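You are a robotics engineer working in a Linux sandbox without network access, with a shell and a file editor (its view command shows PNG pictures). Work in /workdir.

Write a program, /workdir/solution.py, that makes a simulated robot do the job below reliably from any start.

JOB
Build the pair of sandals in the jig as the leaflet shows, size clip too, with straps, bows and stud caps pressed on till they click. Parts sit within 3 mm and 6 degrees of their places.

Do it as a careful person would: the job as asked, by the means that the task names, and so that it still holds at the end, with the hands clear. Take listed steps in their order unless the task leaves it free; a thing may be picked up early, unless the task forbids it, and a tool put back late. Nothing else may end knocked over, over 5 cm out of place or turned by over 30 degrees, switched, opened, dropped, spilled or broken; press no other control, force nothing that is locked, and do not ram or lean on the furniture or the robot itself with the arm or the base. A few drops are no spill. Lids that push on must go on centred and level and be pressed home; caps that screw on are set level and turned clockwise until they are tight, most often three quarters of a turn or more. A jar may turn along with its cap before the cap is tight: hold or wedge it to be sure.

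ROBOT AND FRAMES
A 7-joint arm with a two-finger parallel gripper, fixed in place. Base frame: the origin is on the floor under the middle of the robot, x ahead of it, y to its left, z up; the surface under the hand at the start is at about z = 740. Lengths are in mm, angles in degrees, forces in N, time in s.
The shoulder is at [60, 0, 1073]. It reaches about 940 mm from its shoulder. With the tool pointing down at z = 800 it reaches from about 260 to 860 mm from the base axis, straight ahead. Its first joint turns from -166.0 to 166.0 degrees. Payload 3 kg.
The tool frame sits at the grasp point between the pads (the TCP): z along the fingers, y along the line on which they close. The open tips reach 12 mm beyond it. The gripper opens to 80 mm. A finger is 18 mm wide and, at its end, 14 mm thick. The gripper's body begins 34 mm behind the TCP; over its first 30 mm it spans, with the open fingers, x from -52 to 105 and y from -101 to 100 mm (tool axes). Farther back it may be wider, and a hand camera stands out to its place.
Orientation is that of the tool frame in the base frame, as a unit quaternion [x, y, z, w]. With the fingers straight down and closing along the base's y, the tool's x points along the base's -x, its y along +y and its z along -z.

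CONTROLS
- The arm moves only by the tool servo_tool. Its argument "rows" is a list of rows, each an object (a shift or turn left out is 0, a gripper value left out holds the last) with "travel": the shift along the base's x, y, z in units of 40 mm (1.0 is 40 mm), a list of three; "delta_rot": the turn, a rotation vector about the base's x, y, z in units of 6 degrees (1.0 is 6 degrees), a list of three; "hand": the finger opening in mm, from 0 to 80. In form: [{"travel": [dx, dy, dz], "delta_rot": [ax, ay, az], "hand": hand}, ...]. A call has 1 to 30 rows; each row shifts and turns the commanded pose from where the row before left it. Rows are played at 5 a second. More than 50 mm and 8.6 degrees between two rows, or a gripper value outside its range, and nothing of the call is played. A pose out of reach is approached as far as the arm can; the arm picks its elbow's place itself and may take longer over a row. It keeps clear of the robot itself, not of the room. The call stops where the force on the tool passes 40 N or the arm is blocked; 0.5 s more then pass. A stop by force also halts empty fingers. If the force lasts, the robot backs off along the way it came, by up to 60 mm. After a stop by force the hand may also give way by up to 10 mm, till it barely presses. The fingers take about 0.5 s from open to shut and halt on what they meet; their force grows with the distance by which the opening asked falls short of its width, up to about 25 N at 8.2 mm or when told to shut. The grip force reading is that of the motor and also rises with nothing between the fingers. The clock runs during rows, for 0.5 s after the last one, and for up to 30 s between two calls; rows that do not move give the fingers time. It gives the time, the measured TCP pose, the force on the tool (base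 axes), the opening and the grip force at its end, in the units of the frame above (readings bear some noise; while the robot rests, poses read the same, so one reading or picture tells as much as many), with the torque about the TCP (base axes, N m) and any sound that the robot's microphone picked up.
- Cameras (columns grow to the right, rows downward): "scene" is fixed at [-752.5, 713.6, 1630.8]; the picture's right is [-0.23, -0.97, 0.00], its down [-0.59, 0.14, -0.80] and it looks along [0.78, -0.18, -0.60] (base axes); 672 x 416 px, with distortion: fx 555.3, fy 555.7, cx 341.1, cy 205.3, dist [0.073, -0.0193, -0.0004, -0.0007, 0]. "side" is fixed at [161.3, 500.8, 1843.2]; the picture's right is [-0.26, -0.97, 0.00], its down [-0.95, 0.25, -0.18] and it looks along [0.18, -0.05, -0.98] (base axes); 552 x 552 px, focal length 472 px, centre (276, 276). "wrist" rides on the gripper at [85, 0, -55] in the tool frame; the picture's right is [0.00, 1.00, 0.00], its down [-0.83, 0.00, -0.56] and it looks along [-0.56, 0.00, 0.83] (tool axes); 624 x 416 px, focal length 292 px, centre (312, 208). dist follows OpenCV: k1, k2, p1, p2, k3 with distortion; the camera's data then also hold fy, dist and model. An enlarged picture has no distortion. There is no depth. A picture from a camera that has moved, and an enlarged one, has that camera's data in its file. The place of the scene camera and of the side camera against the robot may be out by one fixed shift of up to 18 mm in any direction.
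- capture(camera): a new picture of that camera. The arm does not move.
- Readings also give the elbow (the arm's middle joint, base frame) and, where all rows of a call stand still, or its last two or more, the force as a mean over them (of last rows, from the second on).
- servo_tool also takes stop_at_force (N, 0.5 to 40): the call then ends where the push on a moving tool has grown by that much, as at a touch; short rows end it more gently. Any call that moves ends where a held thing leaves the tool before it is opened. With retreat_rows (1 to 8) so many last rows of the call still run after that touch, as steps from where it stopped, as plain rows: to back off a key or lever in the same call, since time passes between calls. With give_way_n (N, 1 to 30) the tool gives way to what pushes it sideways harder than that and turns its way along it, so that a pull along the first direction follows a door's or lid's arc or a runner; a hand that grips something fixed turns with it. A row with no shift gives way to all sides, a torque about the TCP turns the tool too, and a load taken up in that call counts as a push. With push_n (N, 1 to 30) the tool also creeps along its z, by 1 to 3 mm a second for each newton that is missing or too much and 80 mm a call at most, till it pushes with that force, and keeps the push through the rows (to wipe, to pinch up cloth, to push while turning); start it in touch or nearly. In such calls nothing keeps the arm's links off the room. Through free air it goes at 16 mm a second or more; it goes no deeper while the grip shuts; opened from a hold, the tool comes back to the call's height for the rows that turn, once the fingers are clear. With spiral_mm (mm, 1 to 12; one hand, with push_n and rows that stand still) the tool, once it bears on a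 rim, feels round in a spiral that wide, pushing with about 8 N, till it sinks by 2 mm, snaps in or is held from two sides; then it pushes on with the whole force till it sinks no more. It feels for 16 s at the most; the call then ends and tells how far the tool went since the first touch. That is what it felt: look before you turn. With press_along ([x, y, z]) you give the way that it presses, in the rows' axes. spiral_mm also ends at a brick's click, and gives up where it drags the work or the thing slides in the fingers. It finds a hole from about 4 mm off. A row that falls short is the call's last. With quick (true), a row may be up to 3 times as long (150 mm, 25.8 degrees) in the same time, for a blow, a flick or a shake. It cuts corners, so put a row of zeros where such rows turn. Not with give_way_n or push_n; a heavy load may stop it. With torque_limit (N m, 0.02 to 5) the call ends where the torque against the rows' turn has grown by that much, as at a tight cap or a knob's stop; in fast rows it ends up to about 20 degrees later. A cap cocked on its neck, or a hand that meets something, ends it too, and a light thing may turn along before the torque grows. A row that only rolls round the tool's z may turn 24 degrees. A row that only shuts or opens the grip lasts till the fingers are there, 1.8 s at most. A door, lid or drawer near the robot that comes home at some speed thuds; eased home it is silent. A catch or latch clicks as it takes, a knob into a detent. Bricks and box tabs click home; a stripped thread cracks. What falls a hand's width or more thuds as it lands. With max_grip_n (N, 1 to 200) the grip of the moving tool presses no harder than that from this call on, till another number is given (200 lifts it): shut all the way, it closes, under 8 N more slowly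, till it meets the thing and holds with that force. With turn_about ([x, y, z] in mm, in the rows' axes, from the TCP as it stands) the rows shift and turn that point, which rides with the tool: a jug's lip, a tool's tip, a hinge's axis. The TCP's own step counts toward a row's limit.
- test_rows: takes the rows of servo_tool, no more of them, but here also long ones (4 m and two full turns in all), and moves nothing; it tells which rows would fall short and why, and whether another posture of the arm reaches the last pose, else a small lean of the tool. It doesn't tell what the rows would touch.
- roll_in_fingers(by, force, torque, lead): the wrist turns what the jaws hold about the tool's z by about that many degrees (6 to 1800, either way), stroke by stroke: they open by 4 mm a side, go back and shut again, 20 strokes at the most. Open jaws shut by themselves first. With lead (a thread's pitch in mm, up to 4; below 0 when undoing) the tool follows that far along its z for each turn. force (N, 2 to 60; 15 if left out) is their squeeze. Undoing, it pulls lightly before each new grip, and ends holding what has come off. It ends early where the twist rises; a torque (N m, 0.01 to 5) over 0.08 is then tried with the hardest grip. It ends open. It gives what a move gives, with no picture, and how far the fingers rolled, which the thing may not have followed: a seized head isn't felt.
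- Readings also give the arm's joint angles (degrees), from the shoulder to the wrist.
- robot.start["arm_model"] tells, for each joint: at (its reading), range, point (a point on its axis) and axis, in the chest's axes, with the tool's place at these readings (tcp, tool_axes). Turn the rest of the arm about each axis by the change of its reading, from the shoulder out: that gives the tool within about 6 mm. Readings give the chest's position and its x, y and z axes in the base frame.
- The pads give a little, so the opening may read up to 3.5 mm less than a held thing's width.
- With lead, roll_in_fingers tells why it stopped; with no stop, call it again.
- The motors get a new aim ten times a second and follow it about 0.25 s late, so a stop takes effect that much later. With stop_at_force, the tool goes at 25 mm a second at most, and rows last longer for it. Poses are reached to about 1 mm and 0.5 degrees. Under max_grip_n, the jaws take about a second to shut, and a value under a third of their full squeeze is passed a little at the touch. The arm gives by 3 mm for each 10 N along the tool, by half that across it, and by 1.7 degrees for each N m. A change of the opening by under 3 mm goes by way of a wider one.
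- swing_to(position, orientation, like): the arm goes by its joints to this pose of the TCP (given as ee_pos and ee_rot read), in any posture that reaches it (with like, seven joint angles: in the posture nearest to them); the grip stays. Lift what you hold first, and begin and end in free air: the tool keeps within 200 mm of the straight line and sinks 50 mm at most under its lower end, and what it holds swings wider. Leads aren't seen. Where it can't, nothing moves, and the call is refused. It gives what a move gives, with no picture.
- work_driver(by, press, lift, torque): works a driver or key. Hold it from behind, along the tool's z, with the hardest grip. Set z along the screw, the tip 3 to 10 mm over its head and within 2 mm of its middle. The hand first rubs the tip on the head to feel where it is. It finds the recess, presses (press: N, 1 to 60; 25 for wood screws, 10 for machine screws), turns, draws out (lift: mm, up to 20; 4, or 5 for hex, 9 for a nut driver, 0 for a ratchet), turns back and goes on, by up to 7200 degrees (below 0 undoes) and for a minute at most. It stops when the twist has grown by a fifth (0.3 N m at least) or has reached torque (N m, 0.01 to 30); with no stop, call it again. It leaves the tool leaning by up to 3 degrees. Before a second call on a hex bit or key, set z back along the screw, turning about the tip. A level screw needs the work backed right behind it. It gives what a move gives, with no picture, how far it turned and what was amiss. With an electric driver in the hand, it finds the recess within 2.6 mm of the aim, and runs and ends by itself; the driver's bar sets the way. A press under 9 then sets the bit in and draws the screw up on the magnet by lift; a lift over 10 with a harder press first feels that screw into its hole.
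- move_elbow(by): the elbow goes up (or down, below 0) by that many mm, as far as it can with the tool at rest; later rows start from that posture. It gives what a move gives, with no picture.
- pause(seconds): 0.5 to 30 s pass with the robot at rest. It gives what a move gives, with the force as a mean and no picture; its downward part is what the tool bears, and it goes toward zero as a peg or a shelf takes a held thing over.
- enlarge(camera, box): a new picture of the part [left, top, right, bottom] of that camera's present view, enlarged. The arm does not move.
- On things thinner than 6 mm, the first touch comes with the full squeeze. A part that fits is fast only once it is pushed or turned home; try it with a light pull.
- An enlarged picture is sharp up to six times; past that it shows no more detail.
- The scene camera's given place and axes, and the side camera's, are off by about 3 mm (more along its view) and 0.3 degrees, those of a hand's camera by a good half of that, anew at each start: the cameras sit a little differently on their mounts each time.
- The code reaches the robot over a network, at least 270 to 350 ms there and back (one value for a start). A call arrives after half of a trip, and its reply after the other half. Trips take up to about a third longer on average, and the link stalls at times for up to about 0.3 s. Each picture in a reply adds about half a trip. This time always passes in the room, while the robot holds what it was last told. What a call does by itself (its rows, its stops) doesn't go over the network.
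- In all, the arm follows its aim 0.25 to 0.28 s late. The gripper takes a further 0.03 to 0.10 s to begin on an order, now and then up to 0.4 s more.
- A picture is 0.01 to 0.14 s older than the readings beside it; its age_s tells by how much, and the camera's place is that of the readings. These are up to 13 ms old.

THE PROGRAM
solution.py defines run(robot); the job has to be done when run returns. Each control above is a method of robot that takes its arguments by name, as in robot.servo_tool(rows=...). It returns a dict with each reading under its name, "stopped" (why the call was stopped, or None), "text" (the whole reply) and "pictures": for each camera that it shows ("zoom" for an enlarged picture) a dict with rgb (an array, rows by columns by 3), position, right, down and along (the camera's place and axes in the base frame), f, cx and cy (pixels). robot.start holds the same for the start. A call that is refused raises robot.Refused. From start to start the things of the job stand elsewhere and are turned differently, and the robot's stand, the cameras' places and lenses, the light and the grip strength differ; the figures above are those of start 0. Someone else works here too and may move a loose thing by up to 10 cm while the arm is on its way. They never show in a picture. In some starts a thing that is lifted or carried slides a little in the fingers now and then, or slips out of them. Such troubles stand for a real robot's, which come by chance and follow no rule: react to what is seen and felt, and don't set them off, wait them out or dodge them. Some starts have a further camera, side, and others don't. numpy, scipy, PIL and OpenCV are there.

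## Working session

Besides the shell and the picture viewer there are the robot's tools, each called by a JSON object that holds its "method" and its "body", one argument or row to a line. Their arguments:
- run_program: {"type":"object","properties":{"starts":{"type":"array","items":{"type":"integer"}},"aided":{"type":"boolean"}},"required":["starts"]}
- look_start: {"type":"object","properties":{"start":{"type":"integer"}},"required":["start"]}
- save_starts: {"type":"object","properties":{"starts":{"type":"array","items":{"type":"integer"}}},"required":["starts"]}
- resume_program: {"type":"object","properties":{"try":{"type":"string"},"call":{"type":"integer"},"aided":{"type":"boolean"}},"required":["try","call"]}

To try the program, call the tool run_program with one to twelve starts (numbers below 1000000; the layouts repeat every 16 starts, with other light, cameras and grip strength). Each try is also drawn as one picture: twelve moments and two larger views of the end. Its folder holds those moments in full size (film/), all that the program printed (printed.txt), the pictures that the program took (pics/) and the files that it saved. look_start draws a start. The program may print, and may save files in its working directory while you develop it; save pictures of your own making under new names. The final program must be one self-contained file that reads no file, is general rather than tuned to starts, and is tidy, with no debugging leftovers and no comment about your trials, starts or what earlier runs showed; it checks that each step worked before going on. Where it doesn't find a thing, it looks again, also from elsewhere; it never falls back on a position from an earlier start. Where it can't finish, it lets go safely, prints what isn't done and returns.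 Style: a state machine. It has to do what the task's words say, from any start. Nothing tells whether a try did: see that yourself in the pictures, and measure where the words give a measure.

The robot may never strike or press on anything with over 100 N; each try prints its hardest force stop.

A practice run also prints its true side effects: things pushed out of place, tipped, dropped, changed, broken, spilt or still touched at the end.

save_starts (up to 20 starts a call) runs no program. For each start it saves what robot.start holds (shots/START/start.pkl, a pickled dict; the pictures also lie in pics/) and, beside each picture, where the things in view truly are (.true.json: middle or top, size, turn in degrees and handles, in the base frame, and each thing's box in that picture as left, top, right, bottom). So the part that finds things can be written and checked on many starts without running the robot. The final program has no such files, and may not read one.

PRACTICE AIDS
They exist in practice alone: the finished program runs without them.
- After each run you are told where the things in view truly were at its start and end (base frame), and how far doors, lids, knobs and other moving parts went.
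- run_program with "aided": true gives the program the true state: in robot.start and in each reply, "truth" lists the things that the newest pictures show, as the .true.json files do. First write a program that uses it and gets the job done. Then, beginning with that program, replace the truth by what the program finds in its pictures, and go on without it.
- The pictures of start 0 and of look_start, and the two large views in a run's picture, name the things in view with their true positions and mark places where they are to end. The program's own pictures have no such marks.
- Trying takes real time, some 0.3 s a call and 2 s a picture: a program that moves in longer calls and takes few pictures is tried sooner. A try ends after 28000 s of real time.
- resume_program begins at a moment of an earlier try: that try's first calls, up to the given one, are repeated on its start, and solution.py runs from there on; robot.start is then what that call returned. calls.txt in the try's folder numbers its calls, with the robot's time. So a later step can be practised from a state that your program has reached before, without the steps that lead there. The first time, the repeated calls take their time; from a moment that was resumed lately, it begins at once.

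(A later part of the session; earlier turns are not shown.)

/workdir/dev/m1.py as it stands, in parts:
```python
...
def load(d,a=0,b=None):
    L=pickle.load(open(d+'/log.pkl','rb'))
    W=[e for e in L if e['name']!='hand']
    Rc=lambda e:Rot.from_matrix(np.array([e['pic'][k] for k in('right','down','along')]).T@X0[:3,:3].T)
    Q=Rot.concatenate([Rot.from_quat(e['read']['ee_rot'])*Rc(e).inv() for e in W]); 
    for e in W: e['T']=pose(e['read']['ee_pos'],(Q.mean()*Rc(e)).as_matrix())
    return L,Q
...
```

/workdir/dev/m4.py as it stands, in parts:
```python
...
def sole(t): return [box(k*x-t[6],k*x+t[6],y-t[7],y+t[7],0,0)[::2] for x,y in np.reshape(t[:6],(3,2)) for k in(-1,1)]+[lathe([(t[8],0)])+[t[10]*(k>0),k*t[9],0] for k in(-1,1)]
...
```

View /workdir/pics/a.png

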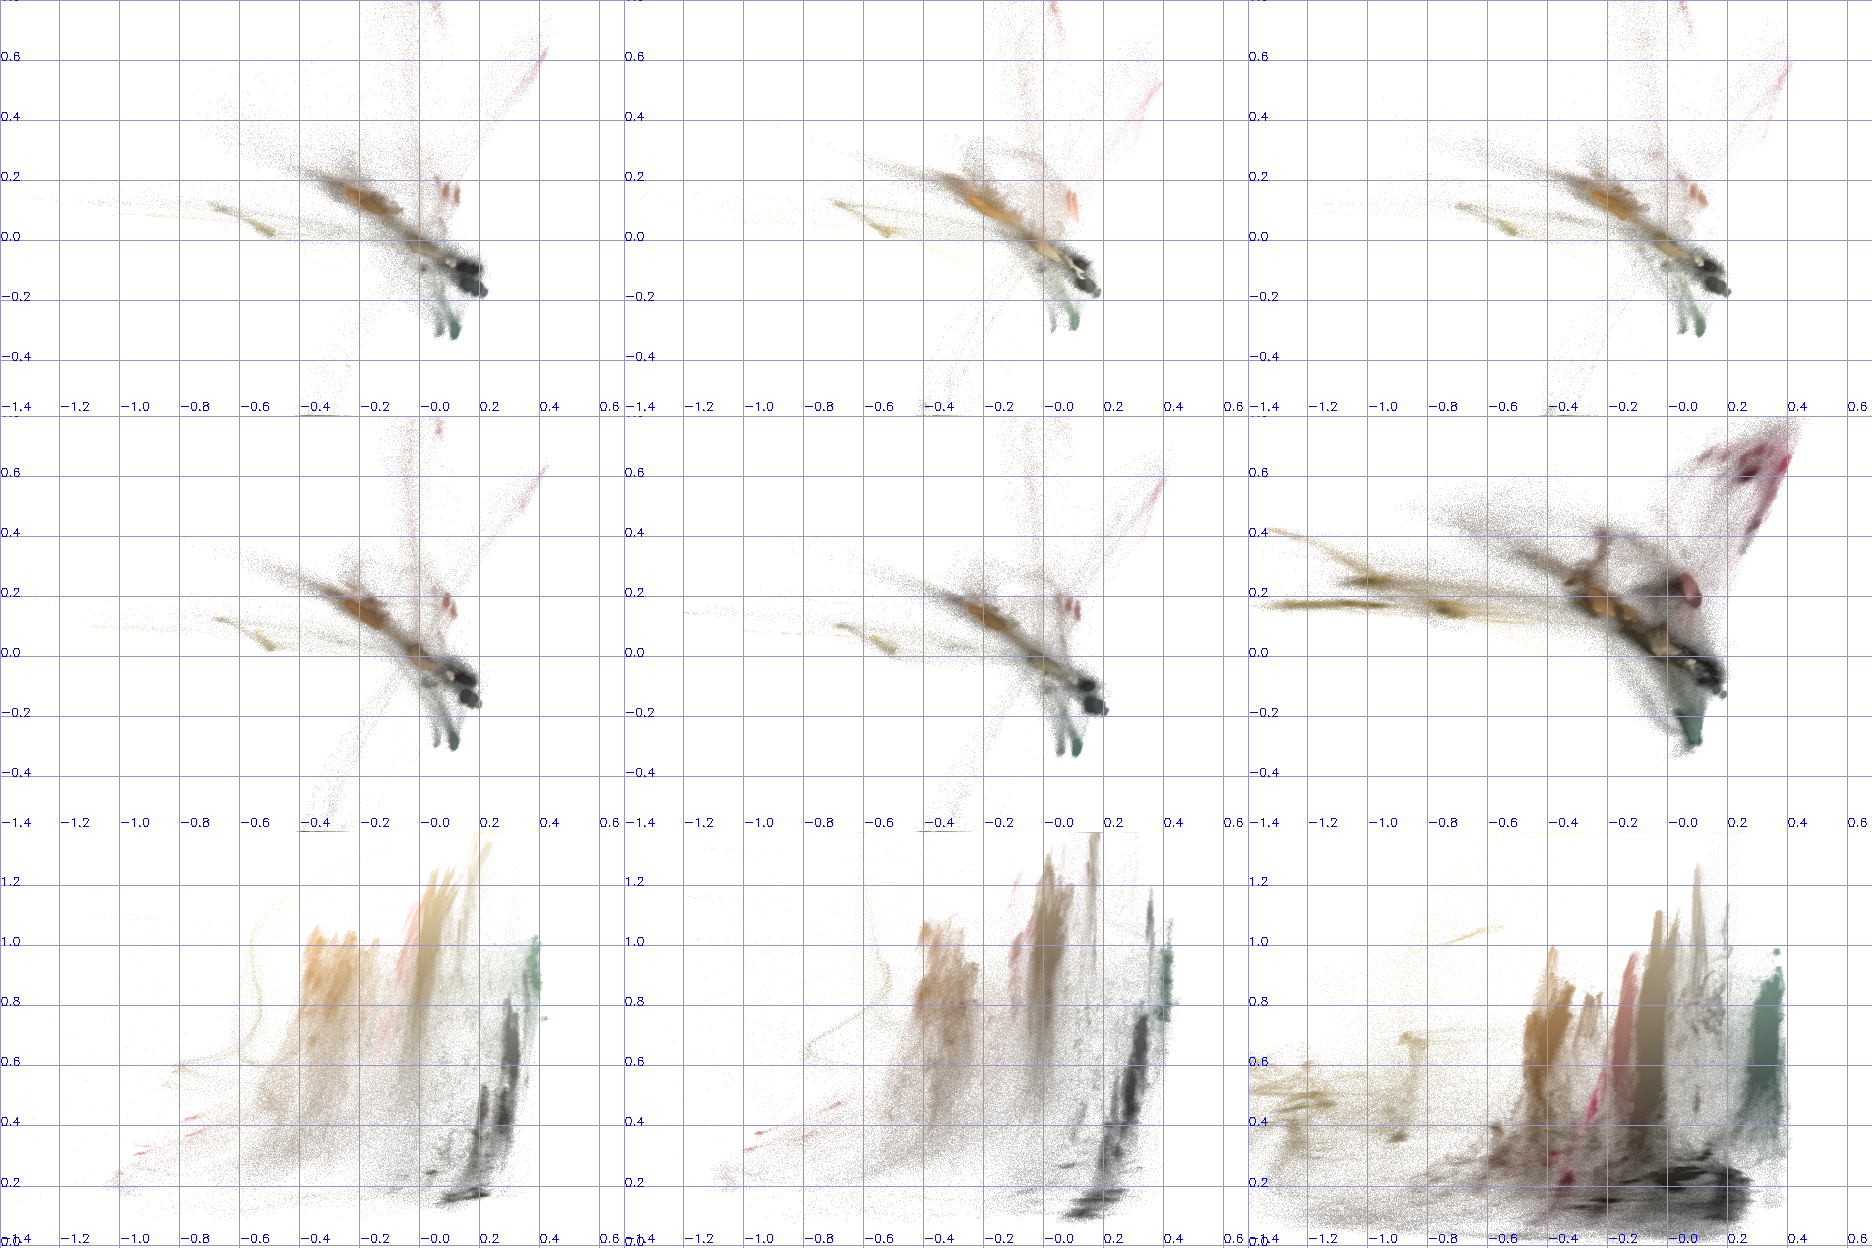

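View /workdir/pics/b.png

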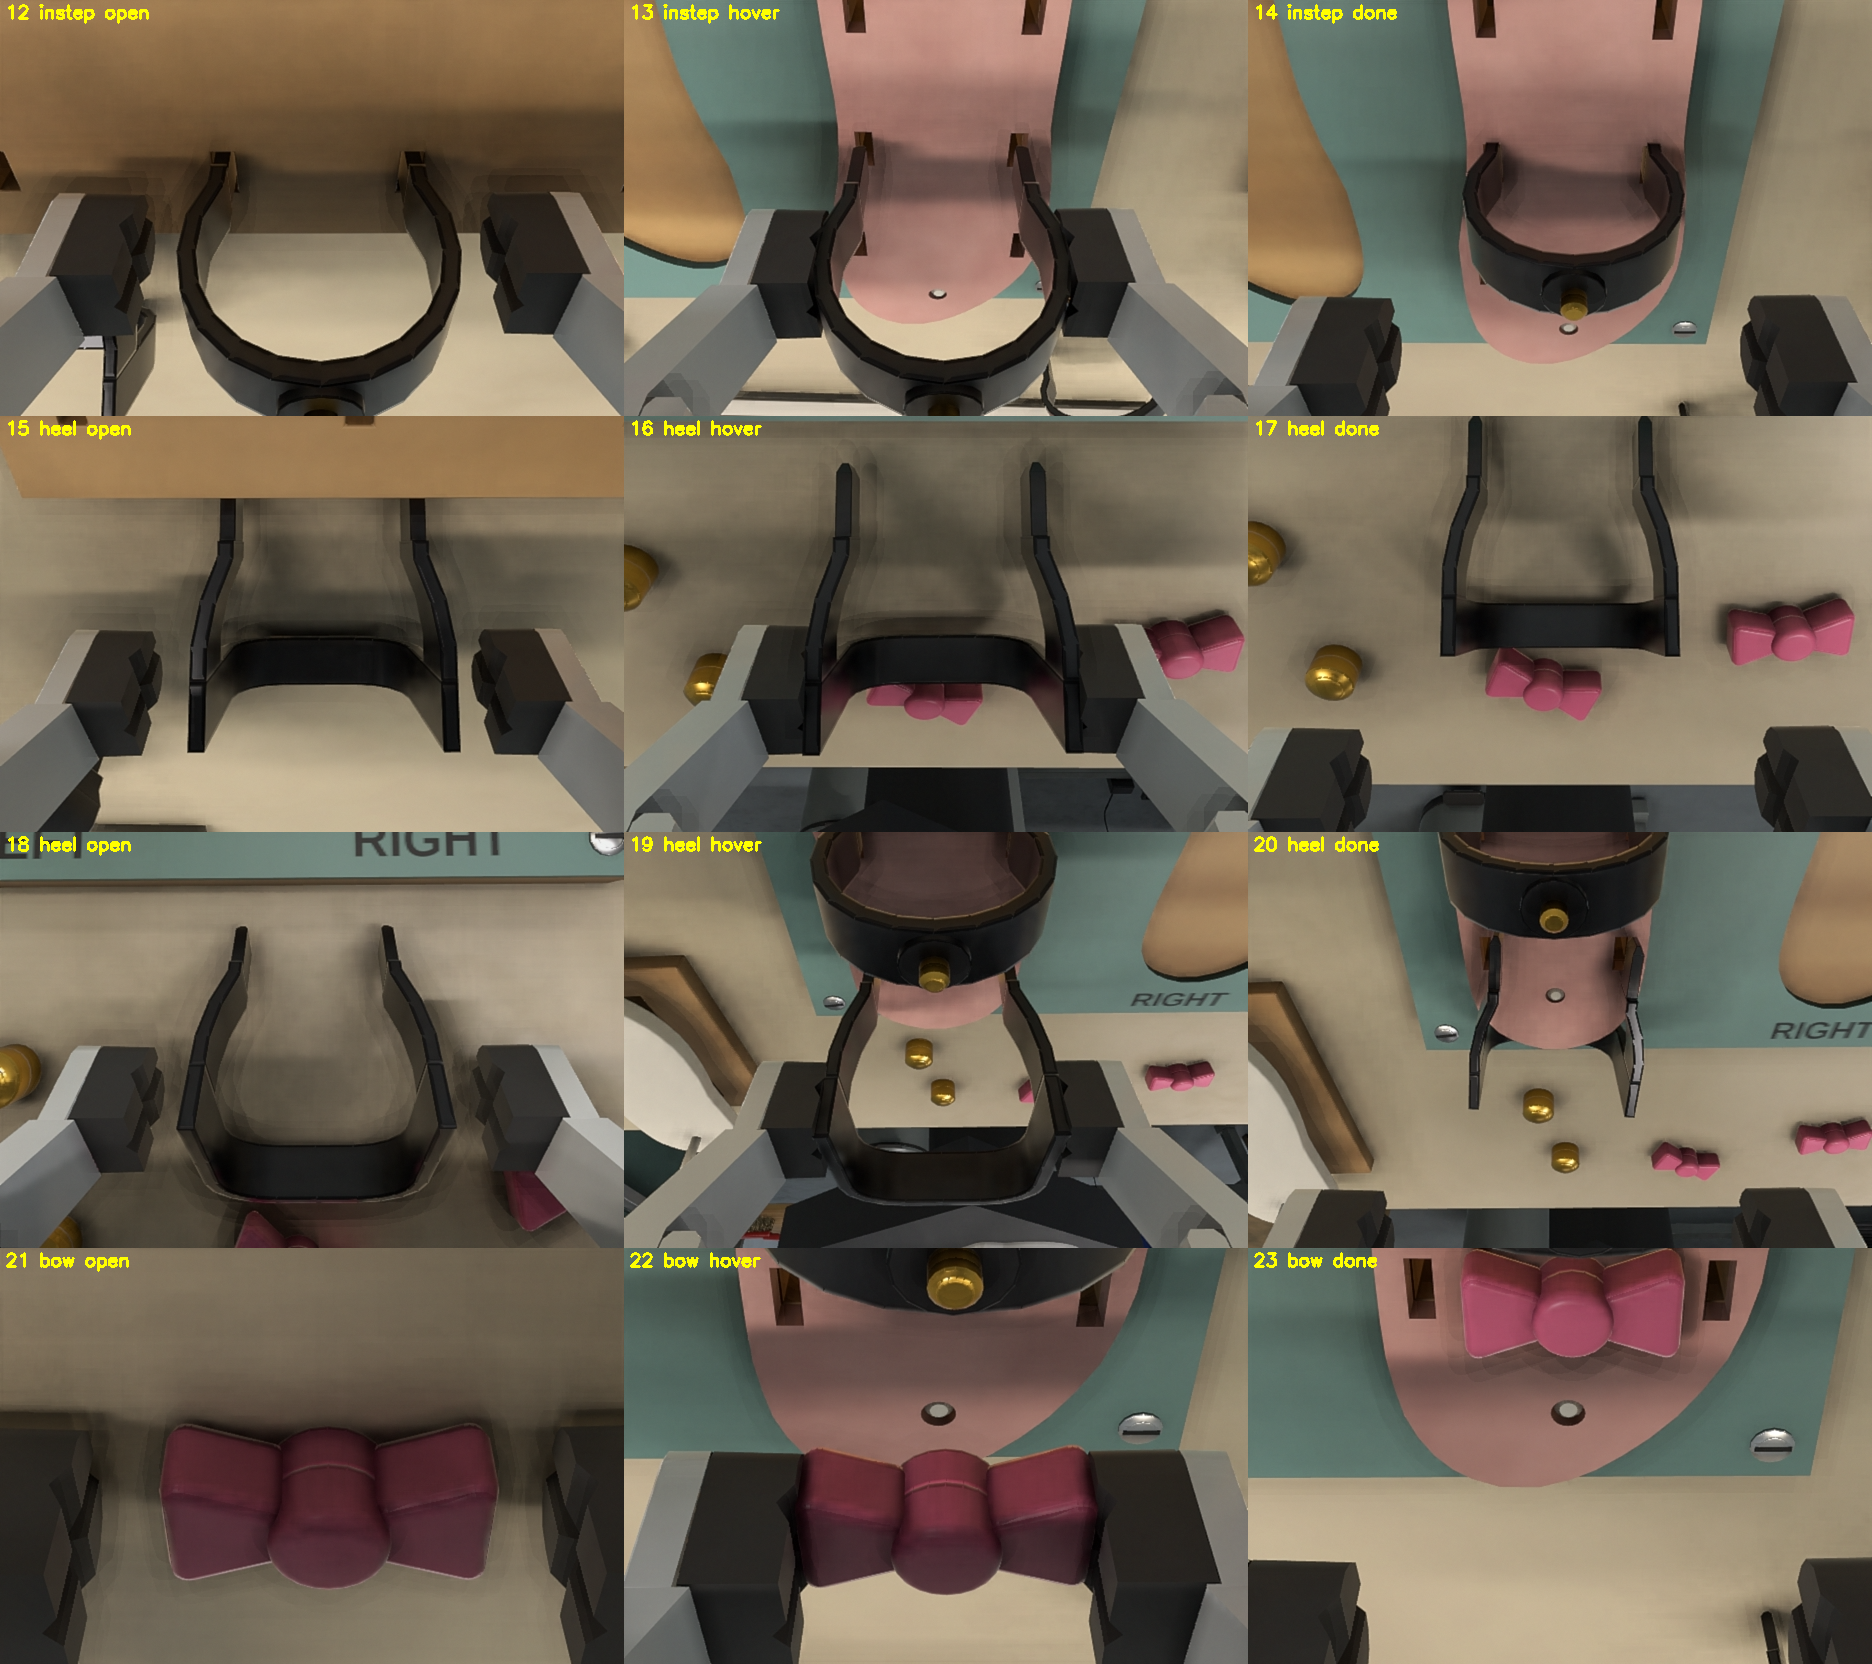

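```bash
cd /workdir && python3 - <<'E'
import numpy as np,cv2
P=np.load('dev/sole.npy')
d=np.roll(P,-1,0)-np.roll(P,1,0);N=np.c_[d[:,1],-d[:,0]];N/=np.linalg.norm(N,axis=1)[:,None]
Q=P-.2*N
print(P.min(0),P.max(0),Q.min(0),Q.max(0))
A=cv2.approxPolyDP(Q.astype(np.float32),.13,True)[:,0];print(len(A));print([(round(float(x),1),round(float(y),1)) for x,y in A])
E
grep -rn "pop" runs/00[56]*/printed.txt runs/00[56]*/out.txt 2>/dev/null | cut -c1-900; cat runs/008_start3/calls.txt | sed -n 1,12p | cut -c1-200; cat dev/exp1.py | head -60
```

```text
[-29.61811855 -80.17387435] [30.0991213  74.84754247] [-29.41813415 -79.97387551] [29.89912595 74.64754251]
64
[(7.2, 74.6), (4.7, 74.5), (1.3, 73.5), (-1.2, 72.5), (-4.5, 70.6), (-8.7, 67.4), (-12.0, 64.5), (-14.4, 62.2), (-17.9, 58.1), (-19.7, 55.7), (-22.3, 51.7), (-24.5, 47.7), (-25.6, 45.2), (-26.4, 42.8), (-27.9, 37.0), (-29.2, 28.9), (-29.4, 22.4), (-29.1, 14.2), (-28.7, 8.5), (-28.0, 2.8), (-25.6, -12.8), (-25.2, -20.9), (-25.3, -32.3), (-25.1, -45.4), (-24.4, -56.0), (-23.6, -60.1), (-22.5, -63.5), (-20.9, -66.8), (-18.3, -71.0), (-16.2, -73.3), (-13.1, -75.8), (-9.9, -77.6), (-5.0, -79.5), (-2.5, -79.9), (2.5, -79.9), (4.9, -79.5), (9.1, -78.0), (13.4, -75.7), (16.6, -73.0), (18.5, -70.8), (21.0, -66.8), (22.9, -62.8), (24.0, -58.6), (24.4, -56.2), (24.9, -50.4), (25.3, -42.1), (24.6, -18.8), (24.7, -11.3), (25.0, -5.6), (26.6, 6.8), (28.8, 17.6), (29.6, 23.4), (29.9, 35.0), (29.4, 46.7), (28.9, 50.9), (27.7, 56.7), (25.9, 61.7), (24.2, 65.0), (22.4, 67.5), (20.3, 69.9), (17.9, 71.8), (15.5, 73.2), (12.2, 74.4), (10.5, 74.6)]
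1 0.9 s servo_tool
2 3.3 s servo_tool
3 4.8 s servo_tool
4 6.3 s servo_tool
5 7.8 s servo_tool
6 9.9 s servo_tool
7 12.2 s servo_tool
8 14.1 s servo_tool
9 14.5 s enlarge
10 16.1 s servo_tool
11 17.5 s servo_tool
12 18.8 s servo_tool
import contextlib,io,sys
np.set_printoptions(suppress=True,precision=1,linewidth=170)
def pose(p=(0,0,0),R=np.eye(3)):
    T=np.eye(4);T[:3,3]=p;T[:3,:3]=R;return T
inv=np.linalg.inv
OFF=np.array([-0.07,-1.25,-0.2])
JIG=pose([474.01,500.97,739.8],rz(-45.01))
class X(B):
    def T(s): return pose(np.array(s.last['ee_pos'])+OFF,Rot.from_quat(s.last['ee_rot']).as_matrix())
    def to(s,T,**kw):
        s.sync()
        with contextlib.redirect_stdout(io.StringIO()): s.go(T[:3,3]-OFF,T[:3,:3],**kw)
        s.sync()
        if s.last['stopped']: print('stopped',s.last['stopped'])
    def far(s,T,z=860,hand=None):
        A=s.T(); A[2,3]=max(z,A[2,3]); s.to(A); Bq=T.copy(); Bq[2,3]=max(z,T[2,3])
        y=lambda T:(np.degrees(np.arctan2(-T[0,1],T[1,1]))+90)%360-90
        if abs(y(A)-y(T))>120: s.to(pose((A[:3,3]+Bq[:3,3])/2+[0,0,30],rz((y(A)+y(T))/2)@DOWN))
        s.to(Bq,hand=hand)
    def fine(s,T,**kw):
        s.to(T,step=10,hold=1,**kw)
        for i in range(2):
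            if np.abs(s.T()[:2,3]-T[:2,3]).max()>.6: s.to(T,hold=1)
    def extra(s):
        known={'stopped','text','clock','ee_pos','ee_rot','wrist_force','mean force','ft_torque','grip_width','grasp_force','joint angles','elbow',"joints allow a turn about the tool's z of",'chest position','chest axes','truth','pictures'}
        return {k:v for k,v in s.last.items() if k not in known} or ''
    def grip(s,w,**kw):
        s.last=s.r.servo_tool(rows=[dict(hand=w),dict(travel=[0,0,0])],**kw); print('grip',s.last['grip_width'],s.last['grasp_force'],s.last['wrist_force'],s.extra())
    def pick(s,P,G,w,name,rad):
        print('==',name); T=P@G
        s.far(T,hand=w); s.fine(pose([0,0,25])@T); s.to(T,step=8,stop_at_force=8); s.zoom(s.p+s.R@[0,0,12],rad,name=name+' open'); s.grip(0)
        G2=inv(P)@s.T(); G2=G2@pose([0,(inv(G2)@G)[1,3],0])
        s.to(pose([0,0,30])@s.T(),step=10); print('lifted',s.last['grip_width'],s.last['wrist_force'],s.extra()); return G2
    def place(s,P,G,w,name,rad,hover,fmax,bias=(0,0)):
        T=P@G; s.far(T); s.fine(pose([*bias,hover])@T); s.zoom(s.p+s.R@[0,0,15],rad,name=name+' hover')
        print('hover err',s.T()[:3,3]-T[:3,3]); out=[]
        for i in range(int(hover)+14):
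            s.last=s.r.servo_tool(rows=[dict(travel=[0,0,-1/40])]+[dict(travel=[0,0,0])]*2); F=np.array(s.last.get('mean force',s.last['wrist_force'])); e=s.T()[:3,3]-T[:3,3]
            if np.linalg.norm(F)>1.5 or s.extra(): out.append(f'z{e[2]:.1f} F{F} {s.extra()}')
            if F[2]>fmax or s.last['stopped']: break
        print(' | '.join(out),'end',e,s.last['stopped'])
        s.to(pose([0,0,F[2]*.3-.5])@s.T()); print('eased',s.last['wrist_force'],s.T()[2,3]-T[2,3]); s.grip(w); s.to(pose([0,0,45])@s.T(),step=10); s.zoom(T[:3,3],rad,name=name+' done')
def run(robot):
    with contextlib.redirect_stdout(open('out.txt','w')) as f:
        b=X(robot)
        try: go(b)
        finally: b.save(); f.flush()
BACK=rz(90)@DOWN; FRONT=rz(-90)@DOWN
S=JIG@pose([-48,2.5,12])
def go(b):
    T=JIG@pose([0,0,25],BACK); b.far(T,hand=0); b.to(T); b.to(pose([0,0,-12])@pose([0,0,6])@T,step=1,stop_at_force=4); print('touch',b.T()[2,3]-754.8,b.last['wrist_force'],b.extra())
    for nm,P,z,h in(('outsole',pose([540.3,321,759.8],rz(-43.6)),0,7),('midsole',pose([184.1,594.9,759.8],rz(-42.58)),7,12),('footbed',pose([670.1,195.88,759.8],rz(-43.66)),19,5)):
        G=b.pick(P,pose([-.3,-20,12+{0:3.5,7:2,19:.5}[z]],BACK),70,nm,80); b.place(S@pose([0,0,z]),G,66,nm,80,{0:7,7:21,19:9}[z],10)
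    G=b.pick(pose([499.38,698.51,739.8],rz(154.76-180)),pose([0,0,28],BACK),70,'toe',40); b.place(S@pose([0,32.5,10]),G,66,'toe',45,18,25)
    G=b.pick(pose([298.49,724.67,745.8],rz(-45.6)),pose([0,0,32],BACK),62,'instep',40); b.place(S@pose([0,-4.5,10]),G,60,'instep',45,18,25)
    P=pose([362.57,691.15,742.71],rz(134.34)@rx(49.06)); G=b.pick(P,pose([0,0,42],rx(-49.06)@FRONT)@pose([0,0,-3]),66,'heel',45)
    P=JIG@pose([20,-112,2.9],rx(49.06)); b.place(P,G,66,'heel',45,4,4)
    G=b.pick(P,pose([0,0,43],rx(-10)@FRONT)@pose([0,0,-3]),66,'heel',45); b.place(S@pose([0,-42.5,10]),G,62,'heel',50,18,25)
    G=b.pick(pose([411.03,321.02,739.8],rz(-37.27)),pose([0,0,13.5],BACK),46,'bow',22); b.place(S@pose([0,32.5,50.1]),G,44,'bow',25,8,25)
    G=b.pick(pose([309.16,400.67,739.8],rz(-45)),pose([0,0,13.5],BACK),28,'cap',20); b.place(S@pose([0,-4.5,62.2]),G,26,'cap',22,8,25)
```

```bash
mkdir -p /workdir/src && cd /workdir && python3 - <<'E'
import numpy as np,cv2
P=np.load('dev/sole.npy')
d=np.roll(P,-1,0)-np.roll(P,1,0);N=np.c_[d[:,1],-d[:,0]];N/=np.linalg.norm(N,axis=1)[:,None]
Q=P-.2*N;R=np.roll(Q,-1,0)
o=[]
for y in [-79.9,-79.2,-77.8,-75.7,-73,-70,-66,-61,-56,-45,-32,-21,-12,-5,4,14,23,30,37,44,51,57,62,66,69.5,72,73.7,74.5]:
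    k=(Q[:,1]-y)*(R[:,1]-y)<0;x=Q[k,0]+(R[k,0]-Q[k,0])*(y-Q[k,1])/(R[k,1]-Q[k,1]);o.append((y,round(float(x.min()),1),round(float(x.max()),1)))
print(o)
E
cat runs/008_start3/out.txt | cut -c1-700 | sed -n '1,30p;84,104p'
```

```text
[(-79.9, -2.8, 2.8), (-79.2, -5.8, 5.9), (-77.8, -9.5, 9.6), (-75.7, -13.2, 13.4), (-73, -16.5, 16.6), (-70, -19.0, 19.1), (-66, -21.4, 21.5), (-61, -23.3, 23.4), (-56, -24.4, 24.4), (-45, -25.1, 25.1), (-32, -25.3, 25.0), (-21, -25.2, 24.7), (-12, -25.6, 24.7), (-5, -26.8, 25.0), (4, -28.2, 26.2), (14, -29.1, 28.0), (23, -29.4, 29.6), (30, -29.1, 29.8), (37, -27.9, 29.8), (44, -26.0, 29.6), (51, -22.7, 28.8), (57, -18.8, 27.6), (62, -14.5, 25.8), (66, -10.4, 23.5), (69.5, -6.1, 20.6), (72, -2.1, 17.6), (73.7, 1.9, 14.3), (74.5, 4.8, 11.5)]
stopped stopped in row 3: the force on the tool changed by as much as was asked; the commanded pose now lies on the row's line, as far along as the tool got
touch 12.299999999999955 [-1.6, -0.9, 0.5] {'stopped in row 3': "the force on the tool changed by as much as was asked; the commanded pose now lies on the row's line, as far along as the tool got"}
== outsole
zoom outsole open 1.00 times; it has an f, cx and cy of its own 0.6s
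grip 49.4 34.7 [-0.5, 0.4, 0.5] 
lifted 49.4 [0.4, 0.1, -0.1] 
zoom outsole hover 1.00 times; it has an f, cx and cy of its own 0.9s
hover err [-0.5 -0.   6.5]
z-0.3 F[-0.1 -0.5  2.5]  | z-0.3 F[-0.9 -1.2  4.8]  | z-0.3 F[-1.2 -2.2  6.7]  | z-0.3 F[-1.9 -2.7  9.1]  | z-0.4 F[-2.5 -3.6 11. ]  end [-0.3  0.4 -0.4] None
eased [-2.2, -3.1, 9.0] -0.3997925856195934
grip 66.3 0.1 [-0.4, 0.1, -0.1] 
zoom outsole done 1.14 times; it has an f, cx and cy of its own 0.7s
== midsole
zoom midsole open 1.00 times; it has an f, cx and cy of its own 0.6s
grip 49.3 35.0 [-1.0, 0.1, 0.0] 
lifted 49.3 [-0.3, -0.6, 0.0] 
zoom midsole hover 1.00 times; it has an f, cx and cy of its own 0.9s
hover err [ 0.1 -0.1 21. ]
z15.6 F[-0.5 -0.1  1.9]  | z15.4 F[-1.4 -0.9  4.4]  | z12.8 F[-0.9 -0.7  3.3]  | z0.1 F[-0.4 -0.7  2.2]  | z0.0 F[-0.4 -1.1  4.7]  | z0.0 F[-1.3 -2.1  6.6]  | z-0.3 F[-1.4 -3.1  8.4]  | z-0.3 F[-1.2 -3.   8.6]  | z-0.6 F[-2.1 -3.9 10.9]  end [ 0.2  0.1 -0.6] None
eased [-1.7, -2.5, 6.8] -0.599451268652615
grip 66.2 0.0 [1.1, 0.0, 0.0] 
zoom midsole done 1.13 times; it has an f, cx and cy of its own 0.9s
== footbed
zoom footbed open 1.00 times; it has an f, cx and cy of its own 0.5s
grip 49.0 35.2 [0.4, -0.8, 0.6] 
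lifted 49.0 [-0.6, -0.2, 0.0] 
zoom footbed hover 1.00 times; it has an f, cx and cy of its own 1.0s
hover err [-0.5  0.2  8.3]
z0.8 F[-0.5 -0.5  2. ]  | z0.7 F[-0.5 -1.2  4.4]  | z0.7 F[-0.3  0.8  6.1]  | z0.7 F[-1.1 -0.3  8. ]  | z0.6 F[-1.6 -1.1 10.3]  end [-0.5 -0.   0.6] None
eased [-0.4, 0.7, 3.9] 0.7007461686041552
zoom cap open 3.67 times; it has an f, cx and cy of its own 0.6s
grip 13.1 35.0 [-0.3, -1.0, 0.6] 
lifted 13.1 [-0.7, 0.3, 0.4] 
zoom cap hover 3.43 times; it has an f, cx and cy of its own 0.7s
hover err [-0.  -0.1  8.8]
z4.5 F[-0.3 -0.3  3.8]  | z1.6 F[-0.3  0.7  1.8]  | z0.9 F[-0.7 -0.   3.2] {'heard': 'snap'} | z0.8 F[-0.8 -0.8  4.6]  | z0.8 F[ 0.3 -0.8  6. ]  | z0.8 F[ 0.1 -0.8  8.1]  | z0.8 F[-0.2 -1.9  9.8]  | z0.8 F[-1.  -3.1 12. ]  | z0.8 F[-3.  -1.5 13.3]  | z0.8 F[-1.6 -1.7 14.9]  | z0.6 F[-1.9 -2.3 16.6]  | z-0.6 F[-2.  -2.7 17. ]  | z-1.7 F[-1.6 -2.3 16.3]  | z-1.7 F[-1.8 -2.9 17.2]  | z-2.3 F[-1.2 -2.3 18.7] {'heard': 'pop'} | z-2.3 F[-0.4 -1.4 19.6]  end [ 1.   1.  -2.3] None
eased [0.7, 1.9, 10.0] -2.199466244093287
grip 25.7 0.0 [-0.2, 0.3, 0.6] 
zoom cap done 4.04 times; it has an f, cx and cy of its own 0.6s
== clip
zoom clip open 3.67 times; it has an f, cx and cy of its own 0.8s
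grip 10.5 34.9 [0.4, 0.7, -0.1] 
lifted 10.5 [-0.3, -0.1, -0.4] 
zoom clip hover 2.99 times; it has an f, cx and cy of its own 0.7s
hover err [-0.4 -0.4 13.4]
 end [ -1.1  -0.3 -14.2] None
eased [-0.1, -0.4, 0.3] -14.201797487050044
grip 22.4 0.2 [-0.5, 0.4, -0.1] 
zoom clip done 3.35 times; it has an f, cx and cy of its own 0.7s
```

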